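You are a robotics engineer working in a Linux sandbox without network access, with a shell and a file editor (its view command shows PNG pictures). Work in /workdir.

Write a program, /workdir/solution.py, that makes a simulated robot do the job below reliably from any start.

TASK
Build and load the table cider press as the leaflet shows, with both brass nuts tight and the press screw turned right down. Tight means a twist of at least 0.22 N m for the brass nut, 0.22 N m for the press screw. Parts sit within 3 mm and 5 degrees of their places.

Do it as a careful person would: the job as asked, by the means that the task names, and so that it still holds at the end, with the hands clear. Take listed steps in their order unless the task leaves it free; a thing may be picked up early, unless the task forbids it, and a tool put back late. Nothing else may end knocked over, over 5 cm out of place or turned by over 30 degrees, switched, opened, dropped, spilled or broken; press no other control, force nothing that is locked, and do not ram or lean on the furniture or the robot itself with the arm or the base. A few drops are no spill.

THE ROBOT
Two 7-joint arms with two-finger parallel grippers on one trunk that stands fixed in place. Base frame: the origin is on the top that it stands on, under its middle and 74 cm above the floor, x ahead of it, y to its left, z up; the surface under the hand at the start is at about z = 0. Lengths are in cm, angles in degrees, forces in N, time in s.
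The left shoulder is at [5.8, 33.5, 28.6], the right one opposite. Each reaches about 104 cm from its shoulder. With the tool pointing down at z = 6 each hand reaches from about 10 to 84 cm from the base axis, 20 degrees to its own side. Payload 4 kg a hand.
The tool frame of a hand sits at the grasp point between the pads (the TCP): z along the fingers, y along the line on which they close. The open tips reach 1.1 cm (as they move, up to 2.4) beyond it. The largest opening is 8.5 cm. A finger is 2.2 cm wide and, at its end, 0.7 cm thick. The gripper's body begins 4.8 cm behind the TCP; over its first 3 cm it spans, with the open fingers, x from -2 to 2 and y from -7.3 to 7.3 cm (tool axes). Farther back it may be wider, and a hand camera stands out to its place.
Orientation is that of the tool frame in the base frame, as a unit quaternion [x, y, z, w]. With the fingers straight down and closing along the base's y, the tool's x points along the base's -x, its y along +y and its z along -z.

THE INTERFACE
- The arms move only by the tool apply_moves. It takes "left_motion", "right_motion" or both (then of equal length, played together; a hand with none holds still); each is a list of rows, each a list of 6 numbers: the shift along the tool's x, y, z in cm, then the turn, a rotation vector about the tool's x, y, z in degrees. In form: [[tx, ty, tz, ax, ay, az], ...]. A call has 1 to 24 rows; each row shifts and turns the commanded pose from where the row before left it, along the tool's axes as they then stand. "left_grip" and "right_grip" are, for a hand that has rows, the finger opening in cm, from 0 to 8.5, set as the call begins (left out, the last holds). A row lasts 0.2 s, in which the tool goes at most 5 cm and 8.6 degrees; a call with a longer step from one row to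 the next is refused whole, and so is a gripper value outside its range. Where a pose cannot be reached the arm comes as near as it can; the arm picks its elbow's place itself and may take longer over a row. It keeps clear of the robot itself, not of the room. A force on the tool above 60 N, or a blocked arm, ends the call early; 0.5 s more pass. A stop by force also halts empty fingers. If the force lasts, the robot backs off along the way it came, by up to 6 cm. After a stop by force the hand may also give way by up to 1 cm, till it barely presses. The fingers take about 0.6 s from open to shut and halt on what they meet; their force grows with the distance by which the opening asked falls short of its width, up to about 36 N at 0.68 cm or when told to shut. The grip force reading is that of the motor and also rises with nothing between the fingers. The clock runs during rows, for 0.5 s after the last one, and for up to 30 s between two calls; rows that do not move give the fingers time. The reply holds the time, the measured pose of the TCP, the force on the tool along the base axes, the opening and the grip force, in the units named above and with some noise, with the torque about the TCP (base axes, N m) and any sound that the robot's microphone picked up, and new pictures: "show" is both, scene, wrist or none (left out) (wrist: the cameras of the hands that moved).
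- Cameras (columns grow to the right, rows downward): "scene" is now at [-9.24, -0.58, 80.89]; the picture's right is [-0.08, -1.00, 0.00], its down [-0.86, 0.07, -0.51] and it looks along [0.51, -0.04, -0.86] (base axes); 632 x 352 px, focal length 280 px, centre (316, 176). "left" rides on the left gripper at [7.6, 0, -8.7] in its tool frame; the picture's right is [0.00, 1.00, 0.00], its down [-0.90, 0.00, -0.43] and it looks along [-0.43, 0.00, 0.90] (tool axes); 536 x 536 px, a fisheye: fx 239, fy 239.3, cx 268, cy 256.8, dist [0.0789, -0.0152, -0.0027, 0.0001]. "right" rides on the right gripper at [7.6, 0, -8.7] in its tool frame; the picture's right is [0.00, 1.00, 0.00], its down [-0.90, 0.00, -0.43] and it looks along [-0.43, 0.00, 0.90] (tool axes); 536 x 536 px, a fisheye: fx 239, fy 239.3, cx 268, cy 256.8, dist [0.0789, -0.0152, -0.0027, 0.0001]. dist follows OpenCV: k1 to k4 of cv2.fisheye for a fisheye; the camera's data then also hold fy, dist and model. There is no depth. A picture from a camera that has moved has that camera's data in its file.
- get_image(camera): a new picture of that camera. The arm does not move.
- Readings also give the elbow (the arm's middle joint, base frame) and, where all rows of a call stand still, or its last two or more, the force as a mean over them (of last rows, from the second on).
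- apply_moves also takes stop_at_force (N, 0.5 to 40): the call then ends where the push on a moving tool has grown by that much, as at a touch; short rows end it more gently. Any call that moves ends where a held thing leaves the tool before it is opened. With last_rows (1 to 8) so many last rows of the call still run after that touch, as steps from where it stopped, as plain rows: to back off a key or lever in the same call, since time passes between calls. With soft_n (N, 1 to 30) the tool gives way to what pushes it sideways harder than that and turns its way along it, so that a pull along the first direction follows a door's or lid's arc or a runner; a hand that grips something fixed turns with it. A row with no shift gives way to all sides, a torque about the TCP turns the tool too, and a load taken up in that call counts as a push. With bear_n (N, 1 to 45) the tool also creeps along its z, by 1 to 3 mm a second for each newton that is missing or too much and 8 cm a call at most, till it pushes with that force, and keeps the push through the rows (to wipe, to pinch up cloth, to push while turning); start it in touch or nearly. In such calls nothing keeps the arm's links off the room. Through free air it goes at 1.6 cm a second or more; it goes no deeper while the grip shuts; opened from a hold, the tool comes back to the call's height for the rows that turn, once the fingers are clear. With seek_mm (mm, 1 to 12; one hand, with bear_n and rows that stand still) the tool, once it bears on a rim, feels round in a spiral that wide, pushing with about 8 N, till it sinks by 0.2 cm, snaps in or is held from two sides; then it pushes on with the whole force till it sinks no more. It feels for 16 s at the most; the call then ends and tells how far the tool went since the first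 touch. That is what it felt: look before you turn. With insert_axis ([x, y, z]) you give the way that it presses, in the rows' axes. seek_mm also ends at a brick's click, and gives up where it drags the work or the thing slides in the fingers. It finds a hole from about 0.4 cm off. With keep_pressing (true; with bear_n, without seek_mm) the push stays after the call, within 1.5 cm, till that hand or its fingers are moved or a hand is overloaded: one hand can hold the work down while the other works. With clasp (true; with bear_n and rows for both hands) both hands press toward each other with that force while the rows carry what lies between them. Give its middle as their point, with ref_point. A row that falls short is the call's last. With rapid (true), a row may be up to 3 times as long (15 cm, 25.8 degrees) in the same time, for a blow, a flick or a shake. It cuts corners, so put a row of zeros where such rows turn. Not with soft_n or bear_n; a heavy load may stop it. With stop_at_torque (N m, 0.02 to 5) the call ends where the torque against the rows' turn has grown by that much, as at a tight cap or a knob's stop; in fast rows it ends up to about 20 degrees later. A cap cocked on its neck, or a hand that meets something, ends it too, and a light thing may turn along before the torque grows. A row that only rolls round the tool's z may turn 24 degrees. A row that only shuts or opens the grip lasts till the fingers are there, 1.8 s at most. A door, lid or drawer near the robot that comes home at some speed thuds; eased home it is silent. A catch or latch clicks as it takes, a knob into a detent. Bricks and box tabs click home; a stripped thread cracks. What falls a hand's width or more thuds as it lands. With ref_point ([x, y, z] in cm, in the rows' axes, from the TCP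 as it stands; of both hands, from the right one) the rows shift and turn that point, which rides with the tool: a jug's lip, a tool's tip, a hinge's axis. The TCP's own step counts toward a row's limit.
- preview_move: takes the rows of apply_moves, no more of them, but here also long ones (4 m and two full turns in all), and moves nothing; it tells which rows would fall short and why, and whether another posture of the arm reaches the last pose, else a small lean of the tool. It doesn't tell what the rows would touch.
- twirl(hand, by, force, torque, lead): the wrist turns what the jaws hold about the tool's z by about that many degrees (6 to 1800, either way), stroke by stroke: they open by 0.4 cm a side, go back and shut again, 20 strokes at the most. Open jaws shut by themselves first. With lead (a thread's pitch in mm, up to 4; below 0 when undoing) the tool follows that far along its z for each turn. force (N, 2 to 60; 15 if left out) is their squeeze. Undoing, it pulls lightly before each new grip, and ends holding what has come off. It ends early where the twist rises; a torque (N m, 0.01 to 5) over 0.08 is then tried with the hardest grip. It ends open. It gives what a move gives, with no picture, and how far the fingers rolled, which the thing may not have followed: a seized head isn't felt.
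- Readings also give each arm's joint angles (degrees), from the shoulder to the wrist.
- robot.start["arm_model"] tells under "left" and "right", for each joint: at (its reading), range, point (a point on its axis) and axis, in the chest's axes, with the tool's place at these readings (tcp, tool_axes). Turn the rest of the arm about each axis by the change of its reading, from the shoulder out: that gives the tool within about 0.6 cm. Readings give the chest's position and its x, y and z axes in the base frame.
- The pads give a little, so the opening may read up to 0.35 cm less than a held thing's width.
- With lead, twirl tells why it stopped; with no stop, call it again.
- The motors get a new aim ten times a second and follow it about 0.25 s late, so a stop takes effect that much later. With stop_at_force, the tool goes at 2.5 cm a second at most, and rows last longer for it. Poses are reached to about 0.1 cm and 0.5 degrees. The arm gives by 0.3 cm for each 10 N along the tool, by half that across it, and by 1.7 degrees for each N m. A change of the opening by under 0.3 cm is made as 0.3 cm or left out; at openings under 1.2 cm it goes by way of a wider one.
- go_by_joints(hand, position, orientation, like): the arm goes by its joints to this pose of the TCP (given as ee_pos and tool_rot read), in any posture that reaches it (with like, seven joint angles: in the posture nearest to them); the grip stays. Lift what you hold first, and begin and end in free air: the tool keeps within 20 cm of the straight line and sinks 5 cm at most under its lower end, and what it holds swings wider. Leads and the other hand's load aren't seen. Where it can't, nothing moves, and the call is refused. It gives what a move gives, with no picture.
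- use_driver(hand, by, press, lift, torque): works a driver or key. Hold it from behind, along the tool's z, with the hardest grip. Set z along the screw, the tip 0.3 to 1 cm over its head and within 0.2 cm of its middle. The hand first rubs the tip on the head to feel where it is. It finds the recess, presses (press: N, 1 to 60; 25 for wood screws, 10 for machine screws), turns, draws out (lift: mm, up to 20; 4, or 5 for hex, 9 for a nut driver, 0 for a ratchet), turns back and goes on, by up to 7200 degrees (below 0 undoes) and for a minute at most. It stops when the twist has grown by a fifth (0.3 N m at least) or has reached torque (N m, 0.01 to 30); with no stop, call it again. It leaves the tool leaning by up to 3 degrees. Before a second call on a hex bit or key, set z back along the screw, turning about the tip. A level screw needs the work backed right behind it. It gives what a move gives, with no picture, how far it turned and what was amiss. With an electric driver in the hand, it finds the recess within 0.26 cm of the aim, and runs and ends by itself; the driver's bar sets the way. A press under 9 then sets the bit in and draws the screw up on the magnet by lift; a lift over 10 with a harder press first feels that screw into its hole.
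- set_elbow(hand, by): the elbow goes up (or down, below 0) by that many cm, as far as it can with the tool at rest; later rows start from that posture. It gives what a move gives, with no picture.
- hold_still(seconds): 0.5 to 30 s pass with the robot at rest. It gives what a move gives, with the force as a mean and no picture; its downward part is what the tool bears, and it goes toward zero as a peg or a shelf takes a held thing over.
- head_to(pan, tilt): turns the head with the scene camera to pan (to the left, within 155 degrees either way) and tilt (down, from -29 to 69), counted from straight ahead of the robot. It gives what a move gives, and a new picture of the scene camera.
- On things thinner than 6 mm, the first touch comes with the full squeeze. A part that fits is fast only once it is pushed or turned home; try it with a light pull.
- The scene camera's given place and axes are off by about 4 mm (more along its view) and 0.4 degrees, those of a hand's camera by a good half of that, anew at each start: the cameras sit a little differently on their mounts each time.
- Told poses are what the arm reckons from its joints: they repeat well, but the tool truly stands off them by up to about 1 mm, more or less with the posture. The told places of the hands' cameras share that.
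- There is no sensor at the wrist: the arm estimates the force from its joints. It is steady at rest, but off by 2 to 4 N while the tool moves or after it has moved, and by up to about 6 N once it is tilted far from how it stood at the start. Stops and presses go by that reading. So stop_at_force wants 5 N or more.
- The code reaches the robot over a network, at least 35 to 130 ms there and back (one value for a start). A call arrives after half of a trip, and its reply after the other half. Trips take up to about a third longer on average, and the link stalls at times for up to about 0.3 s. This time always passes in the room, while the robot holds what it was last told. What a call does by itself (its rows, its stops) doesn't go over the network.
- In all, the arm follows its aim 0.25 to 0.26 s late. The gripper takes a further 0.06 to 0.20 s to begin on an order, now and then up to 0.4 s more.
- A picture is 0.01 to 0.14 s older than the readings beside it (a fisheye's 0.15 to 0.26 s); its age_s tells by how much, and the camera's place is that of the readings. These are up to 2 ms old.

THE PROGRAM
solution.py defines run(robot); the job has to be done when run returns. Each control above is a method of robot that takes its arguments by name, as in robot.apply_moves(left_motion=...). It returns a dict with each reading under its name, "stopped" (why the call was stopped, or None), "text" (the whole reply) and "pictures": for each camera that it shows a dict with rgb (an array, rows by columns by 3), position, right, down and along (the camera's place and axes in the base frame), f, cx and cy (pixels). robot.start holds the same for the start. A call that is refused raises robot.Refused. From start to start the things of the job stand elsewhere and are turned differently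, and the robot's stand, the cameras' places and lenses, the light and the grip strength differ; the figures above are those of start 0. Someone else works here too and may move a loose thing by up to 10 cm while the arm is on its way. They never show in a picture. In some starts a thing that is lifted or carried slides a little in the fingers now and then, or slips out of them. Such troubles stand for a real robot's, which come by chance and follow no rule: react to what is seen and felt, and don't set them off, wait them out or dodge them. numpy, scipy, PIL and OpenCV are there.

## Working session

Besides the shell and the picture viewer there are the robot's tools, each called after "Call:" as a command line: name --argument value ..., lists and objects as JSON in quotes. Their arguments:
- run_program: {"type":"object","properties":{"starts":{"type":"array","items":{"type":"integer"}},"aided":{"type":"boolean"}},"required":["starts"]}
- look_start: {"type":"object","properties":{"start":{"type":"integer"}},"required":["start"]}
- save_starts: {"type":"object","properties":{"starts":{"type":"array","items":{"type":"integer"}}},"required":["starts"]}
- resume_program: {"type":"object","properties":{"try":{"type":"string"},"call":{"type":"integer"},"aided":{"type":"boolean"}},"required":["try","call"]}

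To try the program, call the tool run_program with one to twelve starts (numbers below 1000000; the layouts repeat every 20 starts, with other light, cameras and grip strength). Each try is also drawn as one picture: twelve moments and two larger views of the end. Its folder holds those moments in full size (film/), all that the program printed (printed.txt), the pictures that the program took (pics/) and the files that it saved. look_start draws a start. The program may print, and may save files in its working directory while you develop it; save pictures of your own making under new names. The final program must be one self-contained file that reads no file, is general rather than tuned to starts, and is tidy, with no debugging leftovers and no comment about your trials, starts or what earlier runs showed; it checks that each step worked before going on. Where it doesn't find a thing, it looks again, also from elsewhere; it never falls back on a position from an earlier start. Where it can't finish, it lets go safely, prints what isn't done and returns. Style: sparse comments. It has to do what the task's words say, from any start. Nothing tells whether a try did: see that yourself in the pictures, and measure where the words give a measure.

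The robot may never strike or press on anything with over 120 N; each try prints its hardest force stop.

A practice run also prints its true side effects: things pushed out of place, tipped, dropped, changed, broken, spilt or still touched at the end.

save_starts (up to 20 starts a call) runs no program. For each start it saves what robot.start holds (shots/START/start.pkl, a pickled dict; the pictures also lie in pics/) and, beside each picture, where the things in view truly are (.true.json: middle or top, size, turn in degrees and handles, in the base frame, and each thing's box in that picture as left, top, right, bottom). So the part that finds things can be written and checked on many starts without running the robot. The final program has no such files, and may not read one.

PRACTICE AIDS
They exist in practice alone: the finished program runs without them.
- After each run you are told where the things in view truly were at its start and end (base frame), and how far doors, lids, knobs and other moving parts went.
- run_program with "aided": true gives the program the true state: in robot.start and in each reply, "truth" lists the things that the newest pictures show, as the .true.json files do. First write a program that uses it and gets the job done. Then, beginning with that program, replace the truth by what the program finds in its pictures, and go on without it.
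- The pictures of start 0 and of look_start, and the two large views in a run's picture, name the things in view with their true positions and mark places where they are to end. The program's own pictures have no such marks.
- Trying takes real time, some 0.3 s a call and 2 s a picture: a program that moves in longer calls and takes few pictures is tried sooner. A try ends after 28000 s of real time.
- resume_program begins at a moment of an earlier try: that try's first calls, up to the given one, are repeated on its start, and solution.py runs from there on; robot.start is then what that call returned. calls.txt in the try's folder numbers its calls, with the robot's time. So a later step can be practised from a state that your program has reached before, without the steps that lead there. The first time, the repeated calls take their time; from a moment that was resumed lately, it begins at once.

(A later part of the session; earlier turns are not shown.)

View /workdir/v/a.png

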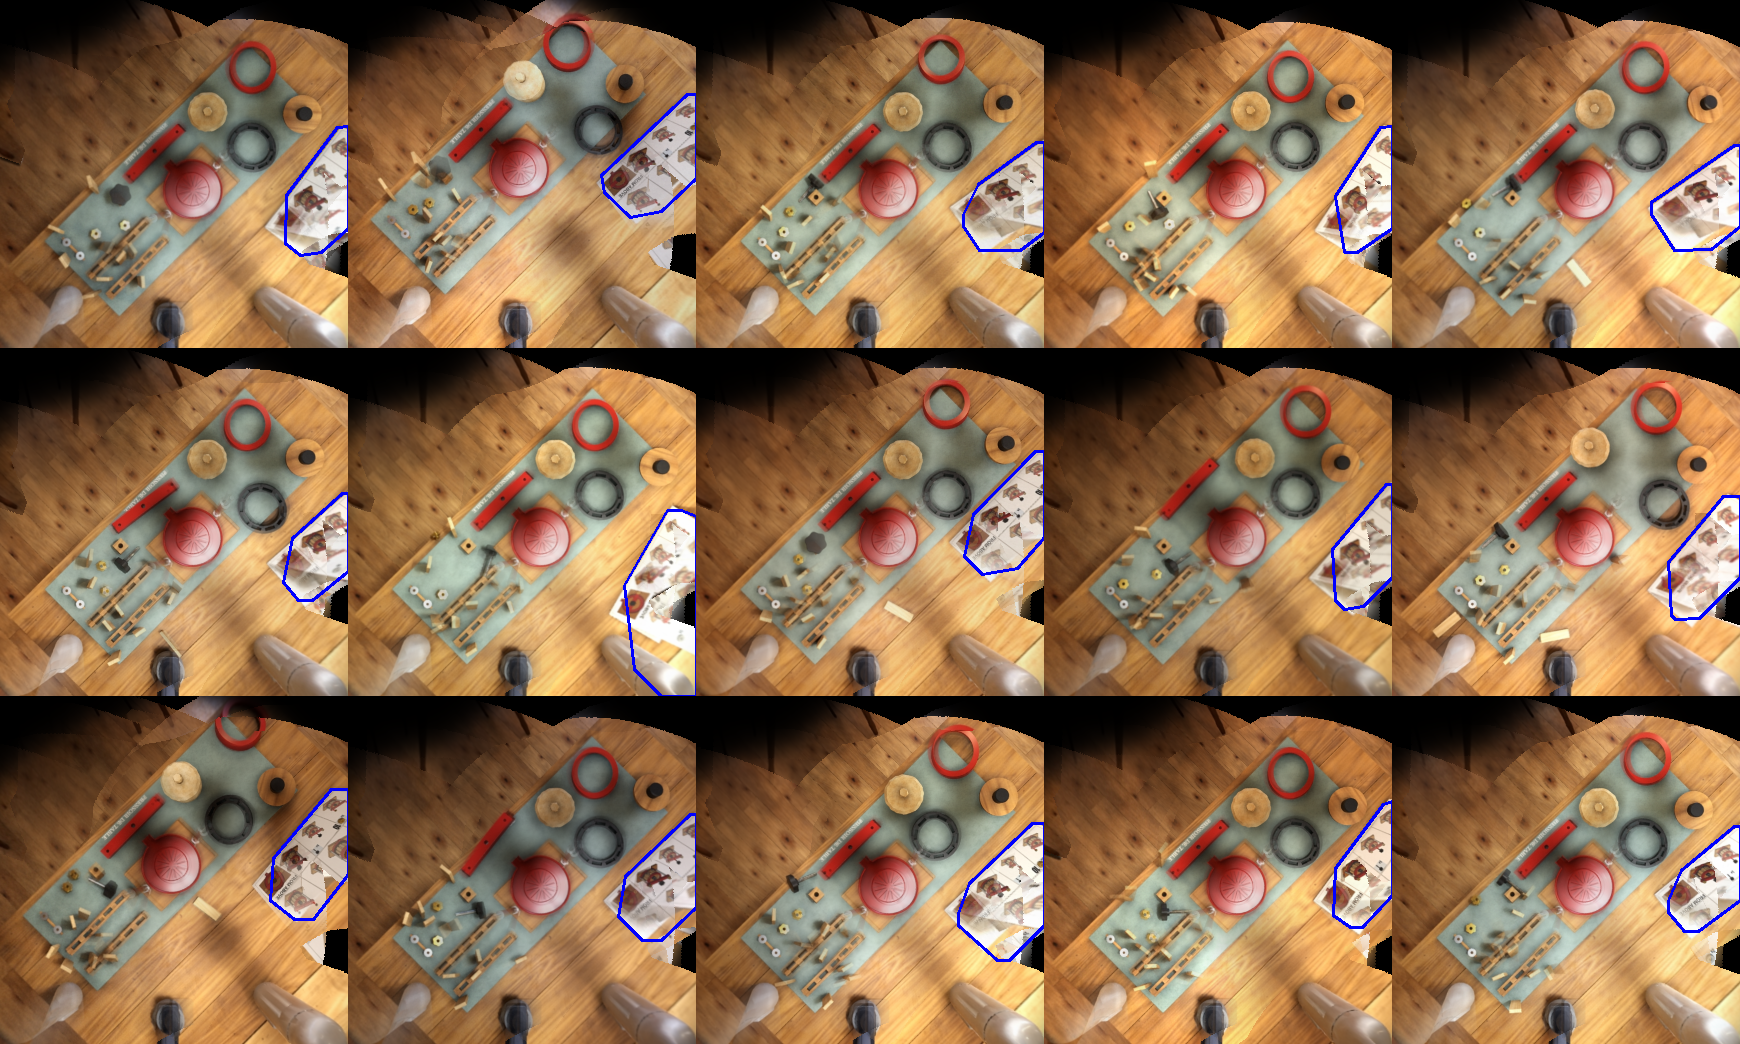

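```bash
cd /workdir && ls -la . src runs && cat build.sh && wc -l src/* && cat src/10_geometry.py src/20_shapes.py
```

```text
.:
total 276
drwxr-xr-x 10 agent agent  4096 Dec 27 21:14 .
drwxr-xr-x 22 root  root   4096 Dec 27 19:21 ..
drwxr-xr-x  2 agent agent  4096 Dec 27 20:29 __pycache__
-rw-r--r--  1 agent agent  3196 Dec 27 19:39 ba.py
-rwxr-xr-x  1 agent agent    89 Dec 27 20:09 build.sh
-rw-r--r--  1 agent agent   748 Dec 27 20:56 c1.py
-rw-r--r--  1 agent agent   609 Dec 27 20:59 c2.py
-rw-r--r--  1 agent agent   221 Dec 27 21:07 c3.py
-rw-r--r--  1 agent agent  2390 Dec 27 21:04 c4.py
-rw-r--r--  1 agent agent  1006 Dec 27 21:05 c5.py
-rw-r--r--  1 agent agent   732 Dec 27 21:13 c6.py
-rw-r--r--  1 agent agent   386 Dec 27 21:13 c7.py
-rw-r--r--  1 agent agent   286 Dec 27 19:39 cal0.pkl
-rw-r--r--  1 agent agent   196 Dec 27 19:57 caml.pkl
-rw-r--r--  1 agent agent  1470 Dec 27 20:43 cams.pkl
-rw-r--r--  1 agent agent   667 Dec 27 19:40 d.pkl
-rw-r--r--  1 agent agent   176 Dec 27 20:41 data.py
-rw-r--r--  1 agent agent  1708 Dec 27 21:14 dev.py
-rw-r--r--  1 agent agent 59722 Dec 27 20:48 inst.pkl
-rw-r--r--  1 agent agent  3083 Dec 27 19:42 lib0.py
-rw-r--r--  1 agent agent  2036 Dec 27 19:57 lib1.py
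-rw-r--r--  1 agent agent   972 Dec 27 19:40 m1.py
-rw-r--r--  1 agent agent  2076 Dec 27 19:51 m2.py
-rw-r--r--  1 agent agent  1423 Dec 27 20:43 m3.py
-rw-r--r--  1 agent agent  3498 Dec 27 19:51 meas.py
-rw-r--r--  1 agent agent   771 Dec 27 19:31 mont.py
-rw-r--r--  1 agent agent   728 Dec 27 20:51 mos.py
drwxr-xr-x  3 agent agent  4096 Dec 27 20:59 old
drwxr-xr-x  2 agent agent  4096 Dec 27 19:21 pics
drwxr-xr-x 27 agent agent  4096 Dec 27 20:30 runs
drwxr-xr-x 22 agent agent  4096 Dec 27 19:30 shots
-rw-r--r--  1 agent agent   243 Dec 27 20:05 show.py
-rw-r--r--  1 agent agent 12121 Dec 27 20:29 solution.py
drwxr-xr-x  2 agent agent  4096 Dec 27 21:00 src
drwxr-xr-x  3 agent agent  4096 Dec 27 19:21 start0
-rw-r--r--  1 agent agent   606 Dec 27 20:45 t1.py
-rw-r--r--  1 agent agent  1089 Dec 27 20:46 t2.py
-rw-r--r--  1 agent agent  1251 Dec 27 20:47 t3.py
-rw-r--r--  1 agent agent  3982 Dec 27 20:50 t4.py
-rw-r--r--  1 agent agent  1522 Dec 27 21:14 t5.py
-rw-r--r--  1 agent agent  2318 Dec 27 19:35 util.py
drwxr-xr-x  2 agent agent  4096 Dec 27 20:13 v
-rw-r--r--  1 agent agent  1021 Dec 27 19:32 x1.py
-rw-r--r--  1 agent agent  1584 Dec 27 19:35 x2.py
-rw-r--r--  1 agent agent  1354 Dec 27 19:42 x3.py
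-rw-r--r--  1 agent agent  1360 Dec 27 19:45 x4.py
-rw-r--r--  1 agent agent  2260 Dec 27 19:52 x5.py
-rw-r--r--  1 agent agent  1550 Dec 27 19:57 x6.py
-rw-r--r--  1 agent agent  2068 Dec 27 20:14 x7.py
-rw-r--r--  1 agent agent   922 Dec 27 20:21 x8.py
-rw-r--r--  1 agent agent  2137 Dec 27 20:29 x9.py
-rw-r--r--  1 agent agent  1014 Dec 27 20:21 xl.py

runs:
total 108
drwxr-xr-x 27 agent agent 4096 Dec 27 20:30 .
drwxr-xr-x 10 agent agent 4096 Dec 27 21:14 ..
drwxr-xr-x  3 agent agent 4096 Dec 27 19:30 002_start1
drwxr-xr-x  4 agent agent 4096 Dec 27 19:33 003_start0
drwxr-xr-x  4 agent agent 4096 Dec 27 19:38 004_start0
drwxr-xr-x  4 agent agent 4096 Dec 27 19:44 005_start0
drwxr-xr-x  4 agent agent 4096 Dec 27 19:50 006_start0
drwxr-xr-x  4 agent agent 4096 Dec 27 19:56 007_start0
drwxr-xr-x  4 agent agent 4096 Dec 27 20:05 008_start0
drwxr-xr-x  4 agent agent 4096 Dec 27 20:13 009_start20
drwxr-xr-x  4 agent agent 4096 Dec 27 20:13 009_start24
drwxr-xr-x  4 agent agent 4096 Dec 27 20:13 009_start25
drwxr-xr-x  4 agent agent 4096 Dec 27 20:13 009_start30
drwxr-xr-x  4 agent agent 4096 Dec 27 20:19 010_start21
drwxr-xr-x  4 agent agent 4096 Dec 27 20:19 010_start22
drwxr-xr-x  4 agent agent 4096 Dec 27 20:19 010_start23
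drwxr-xr-x  4 agent agent 4096 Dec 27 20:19 010_start26
drwxr-xr-x  4 agent agent 4096 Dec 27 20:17 010_start27
drwxr-xr-x  4 agent agent 4096 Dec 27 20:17 010_start28
drwxr-xr-x  4 agent agent 4096 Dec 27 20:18 010_start29
drwxr-xr-x  4 agent agent 4096 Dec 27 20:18 010_start31
drwxr-xr-x  4 agent agent 4096 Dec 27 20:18 010_start32
drwxr-xr-x  4 agent agent 4096 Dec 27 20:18 010_start33
drwxr-xr-x  4 agent agent 4096 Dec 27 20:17 010_start34
drwxr-xr-x  4 agent agent 4096 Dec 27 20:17 010_start35
drwxr-xr-x  4 agent agent 4096 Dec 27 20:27 011_start0
drwxr-xr-x  4 agent agent 4096 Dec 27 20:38 012_start0

src:
total 60
drwxr-xr-x  2 agent agent  4096 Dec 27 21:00 .
drwxr-xr-x 10 agent agent  4096 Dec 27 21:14 ..
-rw-r--r--  1 agent agent  2598 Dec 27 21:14 10_geometry.py
-rw-r--r--  1 agent agent  9408 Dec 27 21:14 20_shapes.py
-rw-r--r--  1 agent agent  3214 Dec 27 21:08 25_kit.py
-rw-r--r--  1 agent agent 15428 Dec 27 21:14 30_vision.py
-rw-r--r--  1 agent agent  7966 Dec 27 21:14 40_world.py
-rw-r--r--  1 agent agent  6388 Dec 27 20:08 50_arm.py
#!/bin/sh
cd /workdir && cat src/*.py > solution.py && python3 -m py_compile solution.py
  114 src/10_geometry.py
  190 src/20_shapes.py
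   47 src/25_kit.py
  277 src/30_vision.py
  146 src/40_world.py
  135 src/50_arm.py
  909 total
"""Builds and loads the table cider press. Lengths are in cm, angles in degrees, poses are 4x4 matrices."""
import itertools
import operator

import cv2
import numpy as np
from scipy.spatial.transform import Rotation

UP = np.array([0.0, 0.0, 1.0])


class Trouble(Exception):
    """A step did not work out."""


# ---------------------------------------------------------------- geometry

def length(v):
    return np.sqrt(np.einsum('...i,...i', v, v))


def unit(v):
    v = np.asarray(v, float)
    return v / (length(v)[..., None] + 1e-12)


def wrap(angle, period=360):
    return (angle + period / 2) % period - period / 2


def heading(angle):
    a = np.radians(angle)
    return np.stack([np.cos(a), np.sin(a), 0 * a], -1)


def bearing(v):
    return np.degrees(np.arctan2(v[..., 1], v[..., 0]))


def pose(shift=(0, 0, 0), turn=(0, 0, 0)):
    shift, turn = np.broadcast_arrays(np.asarray(shift, float), np.asarray(turn, float))
    T = np.zeros(shift.shape[:-1] + (4, 4))
    T[..., :3, :3] = Rotation.from_rotvec(np.radians(turn).reshape(-1, 3)).as_matrix().reshape(T[..., :3, :3].shape)
    T[..., :3, 3] = shift
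    T[..., 3, 3] = 1
    return T


def spin(angle):
    return pose(turn=np.multiply.outer(angle, UP))


def pitch(angle):
    return pose(turn=np.multiply.outer(angle, [0, 1, 0]))


def level(place, yaw=0):
    return pose(place) @ spin(yaw)


def down(place, yaw):
    """The tool pointing down, with its camera on the side that yaw gives."""
    return level(place, yaw) @ pose(turn=(180, 0, 0))


def inverse(T):
    return np.linalg.inv(T)


def at(T):
    return T[..., :3, 3]


def axis(T, i):
    return T[..., :3, i]


def turn_of(T):
    R = T[..., :3, :3]
    return np.degrees(Rotation.from_matrix(R.reshape(-1, 3, 3)).as_rotvec()).reshape(R.shape[:-1])


def carry(T, points):
    return points @ np.swapaxes(T[..., :3, :3], -1, -2) + T[..., None, :3, 3]


def moved(T, by):
    T = np.array(np.broadcast_to(T, np.broadcast_shapes(T.shape[:-2], np.shape(by)[:-1]) + (4, 4)))
    T[..., :3, 3] += by
    return T


def raised(T, by):
    return moved(T, np.multiply.outer(by, UP))


def angle_between(a, b):
    return np.degrees(np.arctan2(length(np.cross(a, b)), (a * b).sum(-1)))


def swing(a, b):
    """The shortest turn from direction a to direction b."""
    return unit(np.cross(a, b)) * angle_between(a, b)[..., None]


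def turned(T, turn):
    """T turned about its own origin, by a turn given in the outer frame."""
    out = pose(turn=turn) @ T
    out[..., :3, 3] = at(T)
    return out


def lean(T):
    return angle_between(axis(T, 2), UP)

# ---------------------------------------------------------------- shapes

class Block:
    """An upright solid. It shows edges where it has a colour."""

    def __init__(self, long, wide, low, high, colour=None, x=0):
        self.half = np.array([long, wide, high - low]) / 2
        self.middle = np.array([x, 0, (low + high) / 2])
        self.low, self.high, self.colour = low, high, colour
        self.radius, self.bore, self.lobes = 1e3, 0, 0

    def outline(self, gap):
        sides = []
        for i, out in enumerate(heading(np.arange(4) * 90)):
            n = max(2, round(2 * self.half[1 - i % 2] / gap))
            along = np.outer(np.linspace(-1, 1, n + 2)[1:-1], np.cross(UP, out))
            sides.append(((out + along) * self.half, np.tile(out, (n, 1))))
        return [np.vstack(part) for part in zip(*sides)]

    def edges(self, gap):
        """Rows of a point, the edge's direction and the normals of the two faces that meet there."""
        rim, out = self.outline(gap)
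        rows = [stack(rim + way * self.half[2], np.cross(UP, out), out, way) for way in (UP, -UP)]
        return np.vstack(rows + self.uprights(gap)) + stack(self.middle, 0, 0, 0)

    def uprights(self, gap):
        return [stack([x * self.half[0], y * self.half[1], 0] + self.rungs(gap), UP, [x, 0, 0], [0, y, 0])
                for x in (-1, 1) for y in (-1, 1)]

    def rungs(self, gap):
        return np.outer(np.linspace(-1, 1, int(2 * self.half[2] / gap) + 2)[1:-1], UP * self.half[2])

    def patches(self, gap):
        """Rows of a point on a face and the face's normal."""
        rim, out = self.outline(2 * gap)
        inset = 0.45 * (self.half[:2].min() - self.bore)
        rows = [stack(rim - inset * out + way * self.half[2], way) for way in (UP, -UP)]
        rows += [stack(rim + rung, out) for rung in self.rungs(min(2.5, 1.9 * self.half[2]))]
        return np.vstack(rows) + stack(self.middle, 0)


class Drum(Block):
    def __init__(self, radius, low, high, colour=None, bore=0, lobes=0, x=0):
        super().__init__(2 * radius, 2 * radius, low, high, colour, x)
        self.radius, self.bore, self.lobes = radius, bore, lobes

    def outline(self, gap):
        n = 6 * max(2, round(self.radius / gap))
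        angle = (np.arange(n) + 0.5) * 360 / n
        rim = [heading(a) * (self.radius - self.lobes * np.sin(np.radians(3 * a)) ** 2)[:, None]
               for a in (angle, angle + 0.1)]
        return rim[0], unit(np.cross(rim[1] - rim[0], UP))

    def uprights(self, gap):
        return [mark(Drum(self.bore, 0, self.half[2]), gap)] if self.bore else []


def stack(*columns):
    return np.stack(np.broadcast_arrays(*[np.zeros(3) + c for c in columns]), -2)


def mark(hole, gap, T=np.eye(4)):
    """The edge of a hole in a top face."""
    rim, out = hole.outline(gap)
    return stack(carry(T, rim + [hole.middle[0], 0, hole.high]), np.cross(UP, out) @ T[:3, :3].T, UP, UP)


def table_of(solids):
    return np.array([[*s.middle, *s.half, s.radius, s.bore, s.lobes] for s in solids])


def skin(solids):
    return np.vstack([s.outline(0.8)[0] + s.middle + z * UP for s in solids
                      for z in np.linspace(-s.half[2], s.half[2], int(2 * s.half[2]) + 2)])


class Obstacle:
    """Solids as they are seen and, where that differs, the bulk that they take up."""

    def __init__(self, solids, bulk=None):
        self.seen, self.bulk = table_of(solids), table_of(bulk or solids)


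class Shape(Obstacle):
    """A kind of thing that can be found in pictures. It looks alike in so many turns about z (0: in all).
    A grip is a point, the bearing on which the jaws close, the width there and how far the tips reach past it."""

    def __init__(self, name, solids, gap, bulk=None, count=1, turns=0, marks=(), rests=((0, 0, 0),), grips=()):
        super().__init__(solids, bulk)
        self.name, self.gap, self.count, self.turns, self.grips = name, gap, count, turns, grips
        self.rests = pose(turn=rests)
        shown = [s for s in solids if s.colour]
        self.edges = np.vstack([s.edges(gap) for s in shown] + list(marks))
        patches = [s.patches(gap) for s in shown]
        self.patches = np.vstack(patches)
        self.colours = np.repeat([s.colour for s in shown], [len(p) for p in patches])
        self.flanks = np.array([[*(s.middle + rung), s.radius, side] for s in shown if s.radius < 1e3 and not s.lobes
                                for rung in s.rungs(gap) for side in (-1, 1)]).reshape(-1, 5)
        self.hull = skin(bulk or solids)
        self.middle = (self.hull.min(0) + self.hull.max(0)) / 2
        self.size = length(self.hull - self.middle).max()

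    def seen_from(self, eye):
        """Edge points, their directions and whether they face an eye given in the shape's own frame."""
        point, direction, one, other = np.moveaxis(self.edges, 1, 0)
        ray = unit(eye[..., None, :] - point)
        facing = np.maximum((ray * one).sum(-1), (ray * other).sum(-1)) > 0.05
        middle, radius, side = self.flanks[:, :3], self.flanks[:, 3], self.flanks[:, 4]
        ray = eye[..., None, :] - middle
        away = length(ray[..., :2])
        touch = np.degrees(np.arccos(np.minimum(radius / (away + 1e-9), 1)))
        flank = middle + radius[:, None] * heading(bearing(ray) + side * touch)
        points = np.concatenate([np.broadcast_to(point, facing.shape + (3,)), flank], -2)
        directions = np.vstack([direction, np.tile(UP, (len(middle), 1))])
        return points, directions, np.concatenate([facing, away > radius + 0.25 * abs(ray[..., 2])], -1)


class Thing:
    def __init__(self, shape, T, flat=False, trust=1):
        self.shape, self.T, self.flat, self.trust = shape, T, flat, trust
        self.seated = False

    @property
    def middle(self):
        return carry(self.T, self.shape.middle[None])[0]

    @property
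    def hull(self):
        return carry(self.T, self.shape.hull)


class Solids:
    """The solids of several things, for distances and lines of sight."""

    def __init__(self, things, bulk=False):
        tables = [thing.shape.bulk if bulk else thing.shape.seen for thing in things]
        table = np.vstack(tables)
        inward = np.repeat(inverse(np.array([thing.T for thing in things])), [len(t) for t in tables], 0)
        self.inward, self.half = moved(inward, -table[:, :3]), table[:, None, 3:6]
        self.radius, self.bore, self.lobes = table[:, 6:].T[..., None]

    def distance(self, points, beyond=12):
        flat = points.reshape(-1, 3)
        middle = (flat.min(0) + flat.max(0)) / 2
        outside = (abs(carry(self.inward, middle[None])) - self.half).clip(0)
        near = length(outside)[:, 0] < length(flat - middle).max() + beyond
        q = carry(self.inward[near], flat)
        d = abs(q) - self.half[near]
        out = length(q[..., :2])
        drum = self.radius[near, 0] < 1e3
        d[drum, :, 0] = np.maximum(out - self.radius[near], np.where(self.bore[near], self.bore[near] - out, -9))[drum]
        d[drum, :, 1] = -9
        return (length(d.clip(0)) + d.max(-1).clip(max=0)).min(0, initial=beyond).reshape(points.shape[:-1])

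    def hides(self, points, eye):
        start = carry(self.inward, points)
        way = carry(self.inward, eye[None]) - start + 1e-9
        ends = [(sign * (self.half - 0.02) - start) / way for sign in (-1, 1)]
        a, b, c = [(u[..., :2] * v[..., :2]).sum(-1) for u, v in ((way, way), (start, way), (start, start))]
        outer, inner = [np.sqrt((b * b - a * (c - r * r)).clip(0)) / a
                        for r in (self.radius - self.lobes - 0.02, self.bore + 0.02)]
        first = np.maximum(np.minimum(*ends).max(-1), -b / a - outer).clip(0)
        last = np.minimum(np.maximum(*ends).min(-1), -b / a + outer).clip(max=1)
        hollow = (np.minimum(last, -b / a + inner) - np.maximum(first, -b / a - inner)).clip(0)
        return (last - first - hollow > 0.002).any(0)


def finger_tip(opening):
    return np.sqrt(5.714 ** 2 - (opening / 2 - 0.492) ** 2) - 3.234


def finger_outlines(opening):
    """Corners of the convex pieces of the gripper that its own camera sees, in the tool frame."""
    y, z = opening / 2, finger_tip(opening)
    pieces = ([(1.15, y, z), (1.15, y + 0.75, z), (1.15, y, z - 3.9), (0.9, y + 1.4, z - 1.7), (0.9, y + 2, z - 3.9)],
              [(2, y + 0.2, z - 3.9), (2, y + 1.6, z - 3.6), (1.4, y + 3.3, z - 4.5), (2, 9, -4.5), (2, 0.5, -7)],
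              [(4, 0, -6.5), (2, 0, -6), (2, 9, -6), (7, 9, -9), (7, 0, -9)])
    return [np.vstack([np.multiply(piece, [x, side, 1]) for x in (-1, 1)]) for piece in pieces for side in (-1, 1)]


def hand_spheres(opening, width):
    """Centres and radii of spheres that fill the hand in its tool frame, with the tips as they are on a width."""
    y, z = opening / 2, finger_tip(width)
    half = [(x, y + 0.37, z - back, 0.37) for x in (-0.78, 0, 0.78) for back in (0.37, 1, 1.6)]
    half += [(x, y + out, z - back, r) for x in (-0.5, 0.5) for out, back, r in ((0.65, 2.5, 0.7), (1.7, 5.3, 2))]
    half += [(0, y + 1.2, z - 3.7, 1.25), (0, y / 2 + 2.6, -4.6, 2.2), (0, 4.1 + 0.28 * y, -6.7, 2.5),
             (0, 1.8, -6.7, 2.5), (5.5, 2, -15.2, 3.7)]
    middle = [(0, 0, z - 5.4, 1.6), (5, 0, -9.5, 2.9), (8.3, 0, -10, 3.2), (0, 0, -11, 4.8)]
    return np.vstack([half, np.multiply(half, [1, -1, 1, 1]), middle, [(0, 0, -back, 5.5) for back in (16, 21, 26, 31)]])
```

```bash
cd /workdir && cat src/25_kit.py src/50_arm.py
```

```text
# ---------------------------------------------------------------- the kit

def grips(bearings, height, width, bite, radius=0):
    return [(radius * heading(a) + height * UP, a, width, bite) for a in np.array(bearings, float)]


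MAT_TOP, STICK_TOP, POST = 1.2, 2.0, 11.0
SLOTS = spin(np.arange(10) * 36) @ pose((6.65, 0, 0))
ROUND = np.arange(0, 180, 15)

POSTS = [Drum(0.77, 1.8, 15.6, 'steel', x=x) for x in (-POST, POST)]
STUDS = [Drum(0.36, 15.6, 20.1, 'steel', x=x) for x in (-POST, POST)]
TRAY = [Drum(9.23, 1.8, 3.92, 'red', bore=8.78), Drum(8.78, 1.8, 2.4), Block(25.6, 17, 0, 1.7, 'wood')]
BASE = Shape('base', TRAY + POSTS + STUDS, 0.7, turns=2,
             bulk=TRAY + POSTS + STUDS + [Drum(5.35, 2.4, 2.95), Block(3, 25, 1.8, 3.5)])
MAT = Shape('mat', [Block(93.7, 35, 0.95, 1.05, 'teal')], 2, bulk=[Block(93.7, 35, 0, MAT_TOP)], turns=2)
RACK = Shape('rack', [Block(25.9, 2.77, 0, 2.05, 'wood')], 0.8, count=2, turns=2)
STICK = Obstacle([Block(10, 0.9, MAT_TOP, STICK_TOP)])
HOLDER = Shape('screw holder', [Block(3.38, 3.38, 0, 3.92, 'wood')], 0.4, turns=4, marks=[mark(Drum(0.66, 0, 3.92), 0.4)])

RING = Shape('foot ring', [Drum(7.99, 0, 2.14, 'black', bore=5.69)], 0.7, turns=10,
             marks=[mark(Block(0.95, 3.06, 0, 2.14, x=-0.04), 0.6, T) for T in SLOTS],
             grips=grips(range(18, 360, 36), 1.65, 2.39, 0.55, 6.87))
STAVE = Shape('stave', [Block(0.91, 3.01, 0.12, 9.88, 'pale')], 0.45, bulk=[Block(0.9, 3, 0, 10)], count=10, turns=2,
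              rests=[(0, 0, 0), (0, 90, 0), (90, 0, 0)],
              grips=[grip for z in (1, 5, 9) for grip in grips([0], z, 0.92, 1) + grips([90], z, 3, 1)])
HOOP = Shape('top hoop', [Drum(7.8, 0, 1.97, 'red', bore=6.11)], 0.7, grips=grips(range(0, 360, 15), 1.3, 1.76, 0.65, 6.97))
BAG = Shape('pulp bag', [Drum(5.35, 0.33, 5.1, 'pale'), Drum(0.96, 6, 7.86, 'pale')], 0.6,
            bulk=[Drum(5.5, 0, 6), Drum(1.05, 6, 7.9)], grips=grips(ROUND, 7, 2.09, 0.65))
PLATE = Shape('pressing plate', [Drum(5.88, 0, 1.4, 'wood'), Drum(2.06, 2, 3.6, 'black')], 0.5,
              bulk=[Drum(5.9, 0, 2), Drum(2.06, 2, 3.9)], grips=grips(ROUND, 3.1, 4.12, 0.7))
BEAM = Shape('beam', [Block(25.34, 3.39, 0, 1.84, 'red')], 0.5, bulk=[Block(25.4, 3.4, 0, 2)], turns=2,
             marks=[mark(Drum(r, 0, 1.84, x=x), 0.2) for r, x in ((0.41, -POST), (0.6, 0), (0.41, POST))],
             grips=[(np.array([x, 0, 1]), 90, 3.4, 0.7) for x in (0, -3, 3)])
WASHER = Shape('washer', [Drum(1.3, 0, 0.26, 'steel', bore=0.385)], 0.2, bulk=[Drum(1.3, 0, 0.4, bore=0.45)], count=2,
               grips=grips(ROUND, 0.2, 2.6, 0.55))
NUT = Shape('brass nut', [Drum(1.625, 0, 1.6, 'brass', bore=0.39, lobes=0.174)], 0.2, count=2, turns=6,
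            grips=grips((30, 90, 150), 0.8, 2.93, 0.6))
SCREW = Shape('press screw', [Drum(2.72, 7.72, 9.24, 'black', lobes=0.29), Drum(1.1, 6.88, 7.72),
                              Drum(0.46, 0, 6.88, 'steel')], 0.3, turns=6, rests=[(0, 0, 0), (76, 0, 0)],
              bulk=[Drum(2.78, 7.7, 9.27), Drum(1.1, 6.9, 7.7), Drum(0.5, 0, 6.9)],
              grips=grips(ROUND, 8.5, 5.56, 0.8) + grips(ROUND, 5.5, 1, 0.9))

FIXTURES = BASE, RACK, HOLDER
PARTS = RING, HOOP, BAG, PLATE, BEAM, STAVE, SCREW, NUT, WASHER


# ---------------------------------------------------------------- arms

class Arm:
    def __init__(self, robot, side):
        self.robot, self.side = robot, side
        self.reading = robot.start
        self.aim = self.tool
        self.mount = np.zeros(6)
        self.load = None
        model = robot.start['arm_model'][side]
        points = np.array(model['point']) + robot.start['chest position']
        axes = np.array(model['axis'])
        links = np.diff([points[1], points[3], points[5], np.add(model['tcp'], robot.start['chest position'])], axis=0)
        self.shoulder = np.r_[points[0, :2], points[1, 2]]
        self.upper, self.fore, self.hand = length(links)
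        self.sense = np.sign([axes[0, 2], 1, 1, 1, axes[4] @ links[1], 1, axes[6] @ links[2]])

    @property
    def tool(self):
        turn = Rotation.from_quat(self.reading[self.side + '_tool_rot']).as_rotvec(degrees=True)
        return pose(self.reading[self.side + '_ee_pos'], turn)

    @property
    def opening(self):
        return self.reading[self.side + '_opening']

    @property
    def joints(self):
        return np.array(self.reading[self.side + '_joint angles'])

    def posture(self, T):
        """Joint angles with the elbow on top, and how far (cm) the pose lies inside the arm's reach."""
        z = axis(T, 2)
        span = at(T) - self.hand * z - self.shoulder
        far, out = length(span), heading(bearing(span))
        reach = np.clip(far, self.upper - self.fore + 0.1, self.upper + self.fore - 0.1)
        bend = np.arccos((reach ** 2 - self.upper ** 2 - self.fore ** 2) / (2 * self.upper * self.fore))
        rise = np.radians(angle_between(span, UP)) - np.arcsin(self.fore * np.sin(bend) / reach)
        fore = np.sin(rise + bend)[..., None] * out + np.cos(rise + bend)[..., None] * UP
        hinge, wrist = np.cross(UP, out), unit(np.cross(fore, z))

        def about(a, b, c):
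            return np.degrees(np.arctan2((np.cross(a, b) * c).sum(-1), (a * b).sum(-1)))

        q = np.stack([bearing(span), np.degrees(rise), 0 * far, np.degrees(bend), about(hinge, wrist, fore),
                      angle_between(fore, z), about(-wrist, axis(T, 1), z)], -1)
        room = np.min([far - 25.5, self.upper + self.fore - 1.2 - far, length(span[..., :2]) - 12,
                       (112 - q[..., 5]) / 4, (q[..., 5] - 10) / 4, (135 - abs(q[..., 4])) / 4], 0)
        return q * self.sense, room

    def room(self, T):
        q, room = self.posture(T)
        return np.minimum(room, (168 - abs(q[..., 6])) / 4)

    def sweep(self, places, goal):
        """Poses along a line of places; the tool turns between the second and the last but one of them, the
        way round that keeps the last joint off its stops."""
        leans = [swing(-UP, axis(T, 2)) for T in (self.aim, goal)]
        yaws = [bearing(axis(turned(T, -s), 0)) for T, s in zip((self.aim, goal), leans)]
        q0, q1 = self.posture(self.aim)[0], self.posture(goal)[0]
        q0[6] = self.joints[6] + wrap(q0[6] - self.joints[6])
        change = (q1 - q0) * self.sense
        expected = change[0] - change[6]
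        yaw = expected + wrap(yaws[1] - yaws[0] - expected)
        places = np.array(places)
        gaps = length(np.diff(places, axis=0))
        share = gaps + 1e-3
        if len(gaps) > 2:
            share[[0, -1]] = 0
        share /= share.sum()
        cost = np.maximum(gaps, share * (abs(yaw) + length(leans[1] - leans[0])) / 4) + 1e-6
        knots = np.r_[0, np.cumsum(cost)]
        s = np.unique(np.r_[np.linspace(0, knots[-1], int(knots[-1] / 2) + 2), knots])
        part = np.interp(s, knots, np.r_[0, np.cumsum(share)])
        line = np.stack([np.interp(s, knots, c) for c in places.T], -1)
        return turned(down(line, yaws[0] + part * yaw), leans[0] + part[:, None] * (leans[1] - leans[0]))

    def send(self, rows, grip=None, **options):
        options[self.side + '_motion'] = [[float(v) for v in row] for row in rows]
        if grip is not None:
            options[self.side + '_grip'] = float(np.clip(grip, 0, 8.5))
        self.reading = self.robot.apply_moves(**options)
        return self.reading['stopped']

    def rows(self, path, step, ease):
        steps = inverse(path[:-1]) @ path[1:]
        turns = turn_of(steps)
        knots = np.r_[0, np.cumsum(np.maximum(length(at(steps)) / step, length(turns) / 8.2) + 1e-9)]
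        total = knots[-1]
        if ease and total > 1.5:
            s = np.r_[0, np.linspace(0.45, total - 0.45, int(np.ceil(total - 0.9)) + 1), total]
        else:
            s = np.linspace(0, total, int(np.ceil(total)) + 1)
        i = np.minimum(np.searchsorted(knots, s, 'right') - 1, len(steps) - 1)
        part = ((s - knots[i]) / (knots[i + 1] - knots[i]))[:, None]
        poses = path[i] @ pose(at(steps)[i] * part, turns[i] * part)
        steps = inverse(poses[:-1]) @ poses[1:]
        return list(np.hstack([at(steps), turn_of(steps)]))

    def follow(self, path, step=4.5, grip=None, look=False, **options):
        """Runs along the poses. Gives the reason if the robot stopped on the way."""
        rows = self.rows(path, step, step > 1) + [np.zeros(6)] * (3 if look else 0)
        stopped = None
        for i in range(0, len(rows), 24):
            if look and i + 24 >= len(rows):
                options['show'] = 'wrist'
            stopped = self.send(rows[i:i + 24], grip, **options)
            if stopped:
                break
        self.aim = path[-1]
        if stopped:
            way = unit(at(path[-1]) - at(path[0]))
            self.aim = moved(self.aim, way * (way @ (at(self.tool) - at(self.aim))))
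        self.trim(1 if stopped and 'measured one' in stopped else 0.3)
        return stopped

    def trim(self, share):
        """Draws the reckoned command towards the measured pose."""
        error = inverse(self.aim) @ self.tool
        if length(at(error)) > 0.5 or length(turn_of(error)) > 2:
            share = 1
        self.aim = self.aim @ pose(at(error) * share, turn_of(error) * share)

    def line(self, goal, step=4.5, **options):
        return self.follow(np.array([self.aim, goal]), step, **options)

    def grip(self, opening):
        self.send([np.zeros(6)], opening)
        return self.opening

    def off(self, goal):
        error = inverse(goal) @ self.tool
        return length(at(error)) > 0.6 or length(turn_of(error)) > 2.5
```

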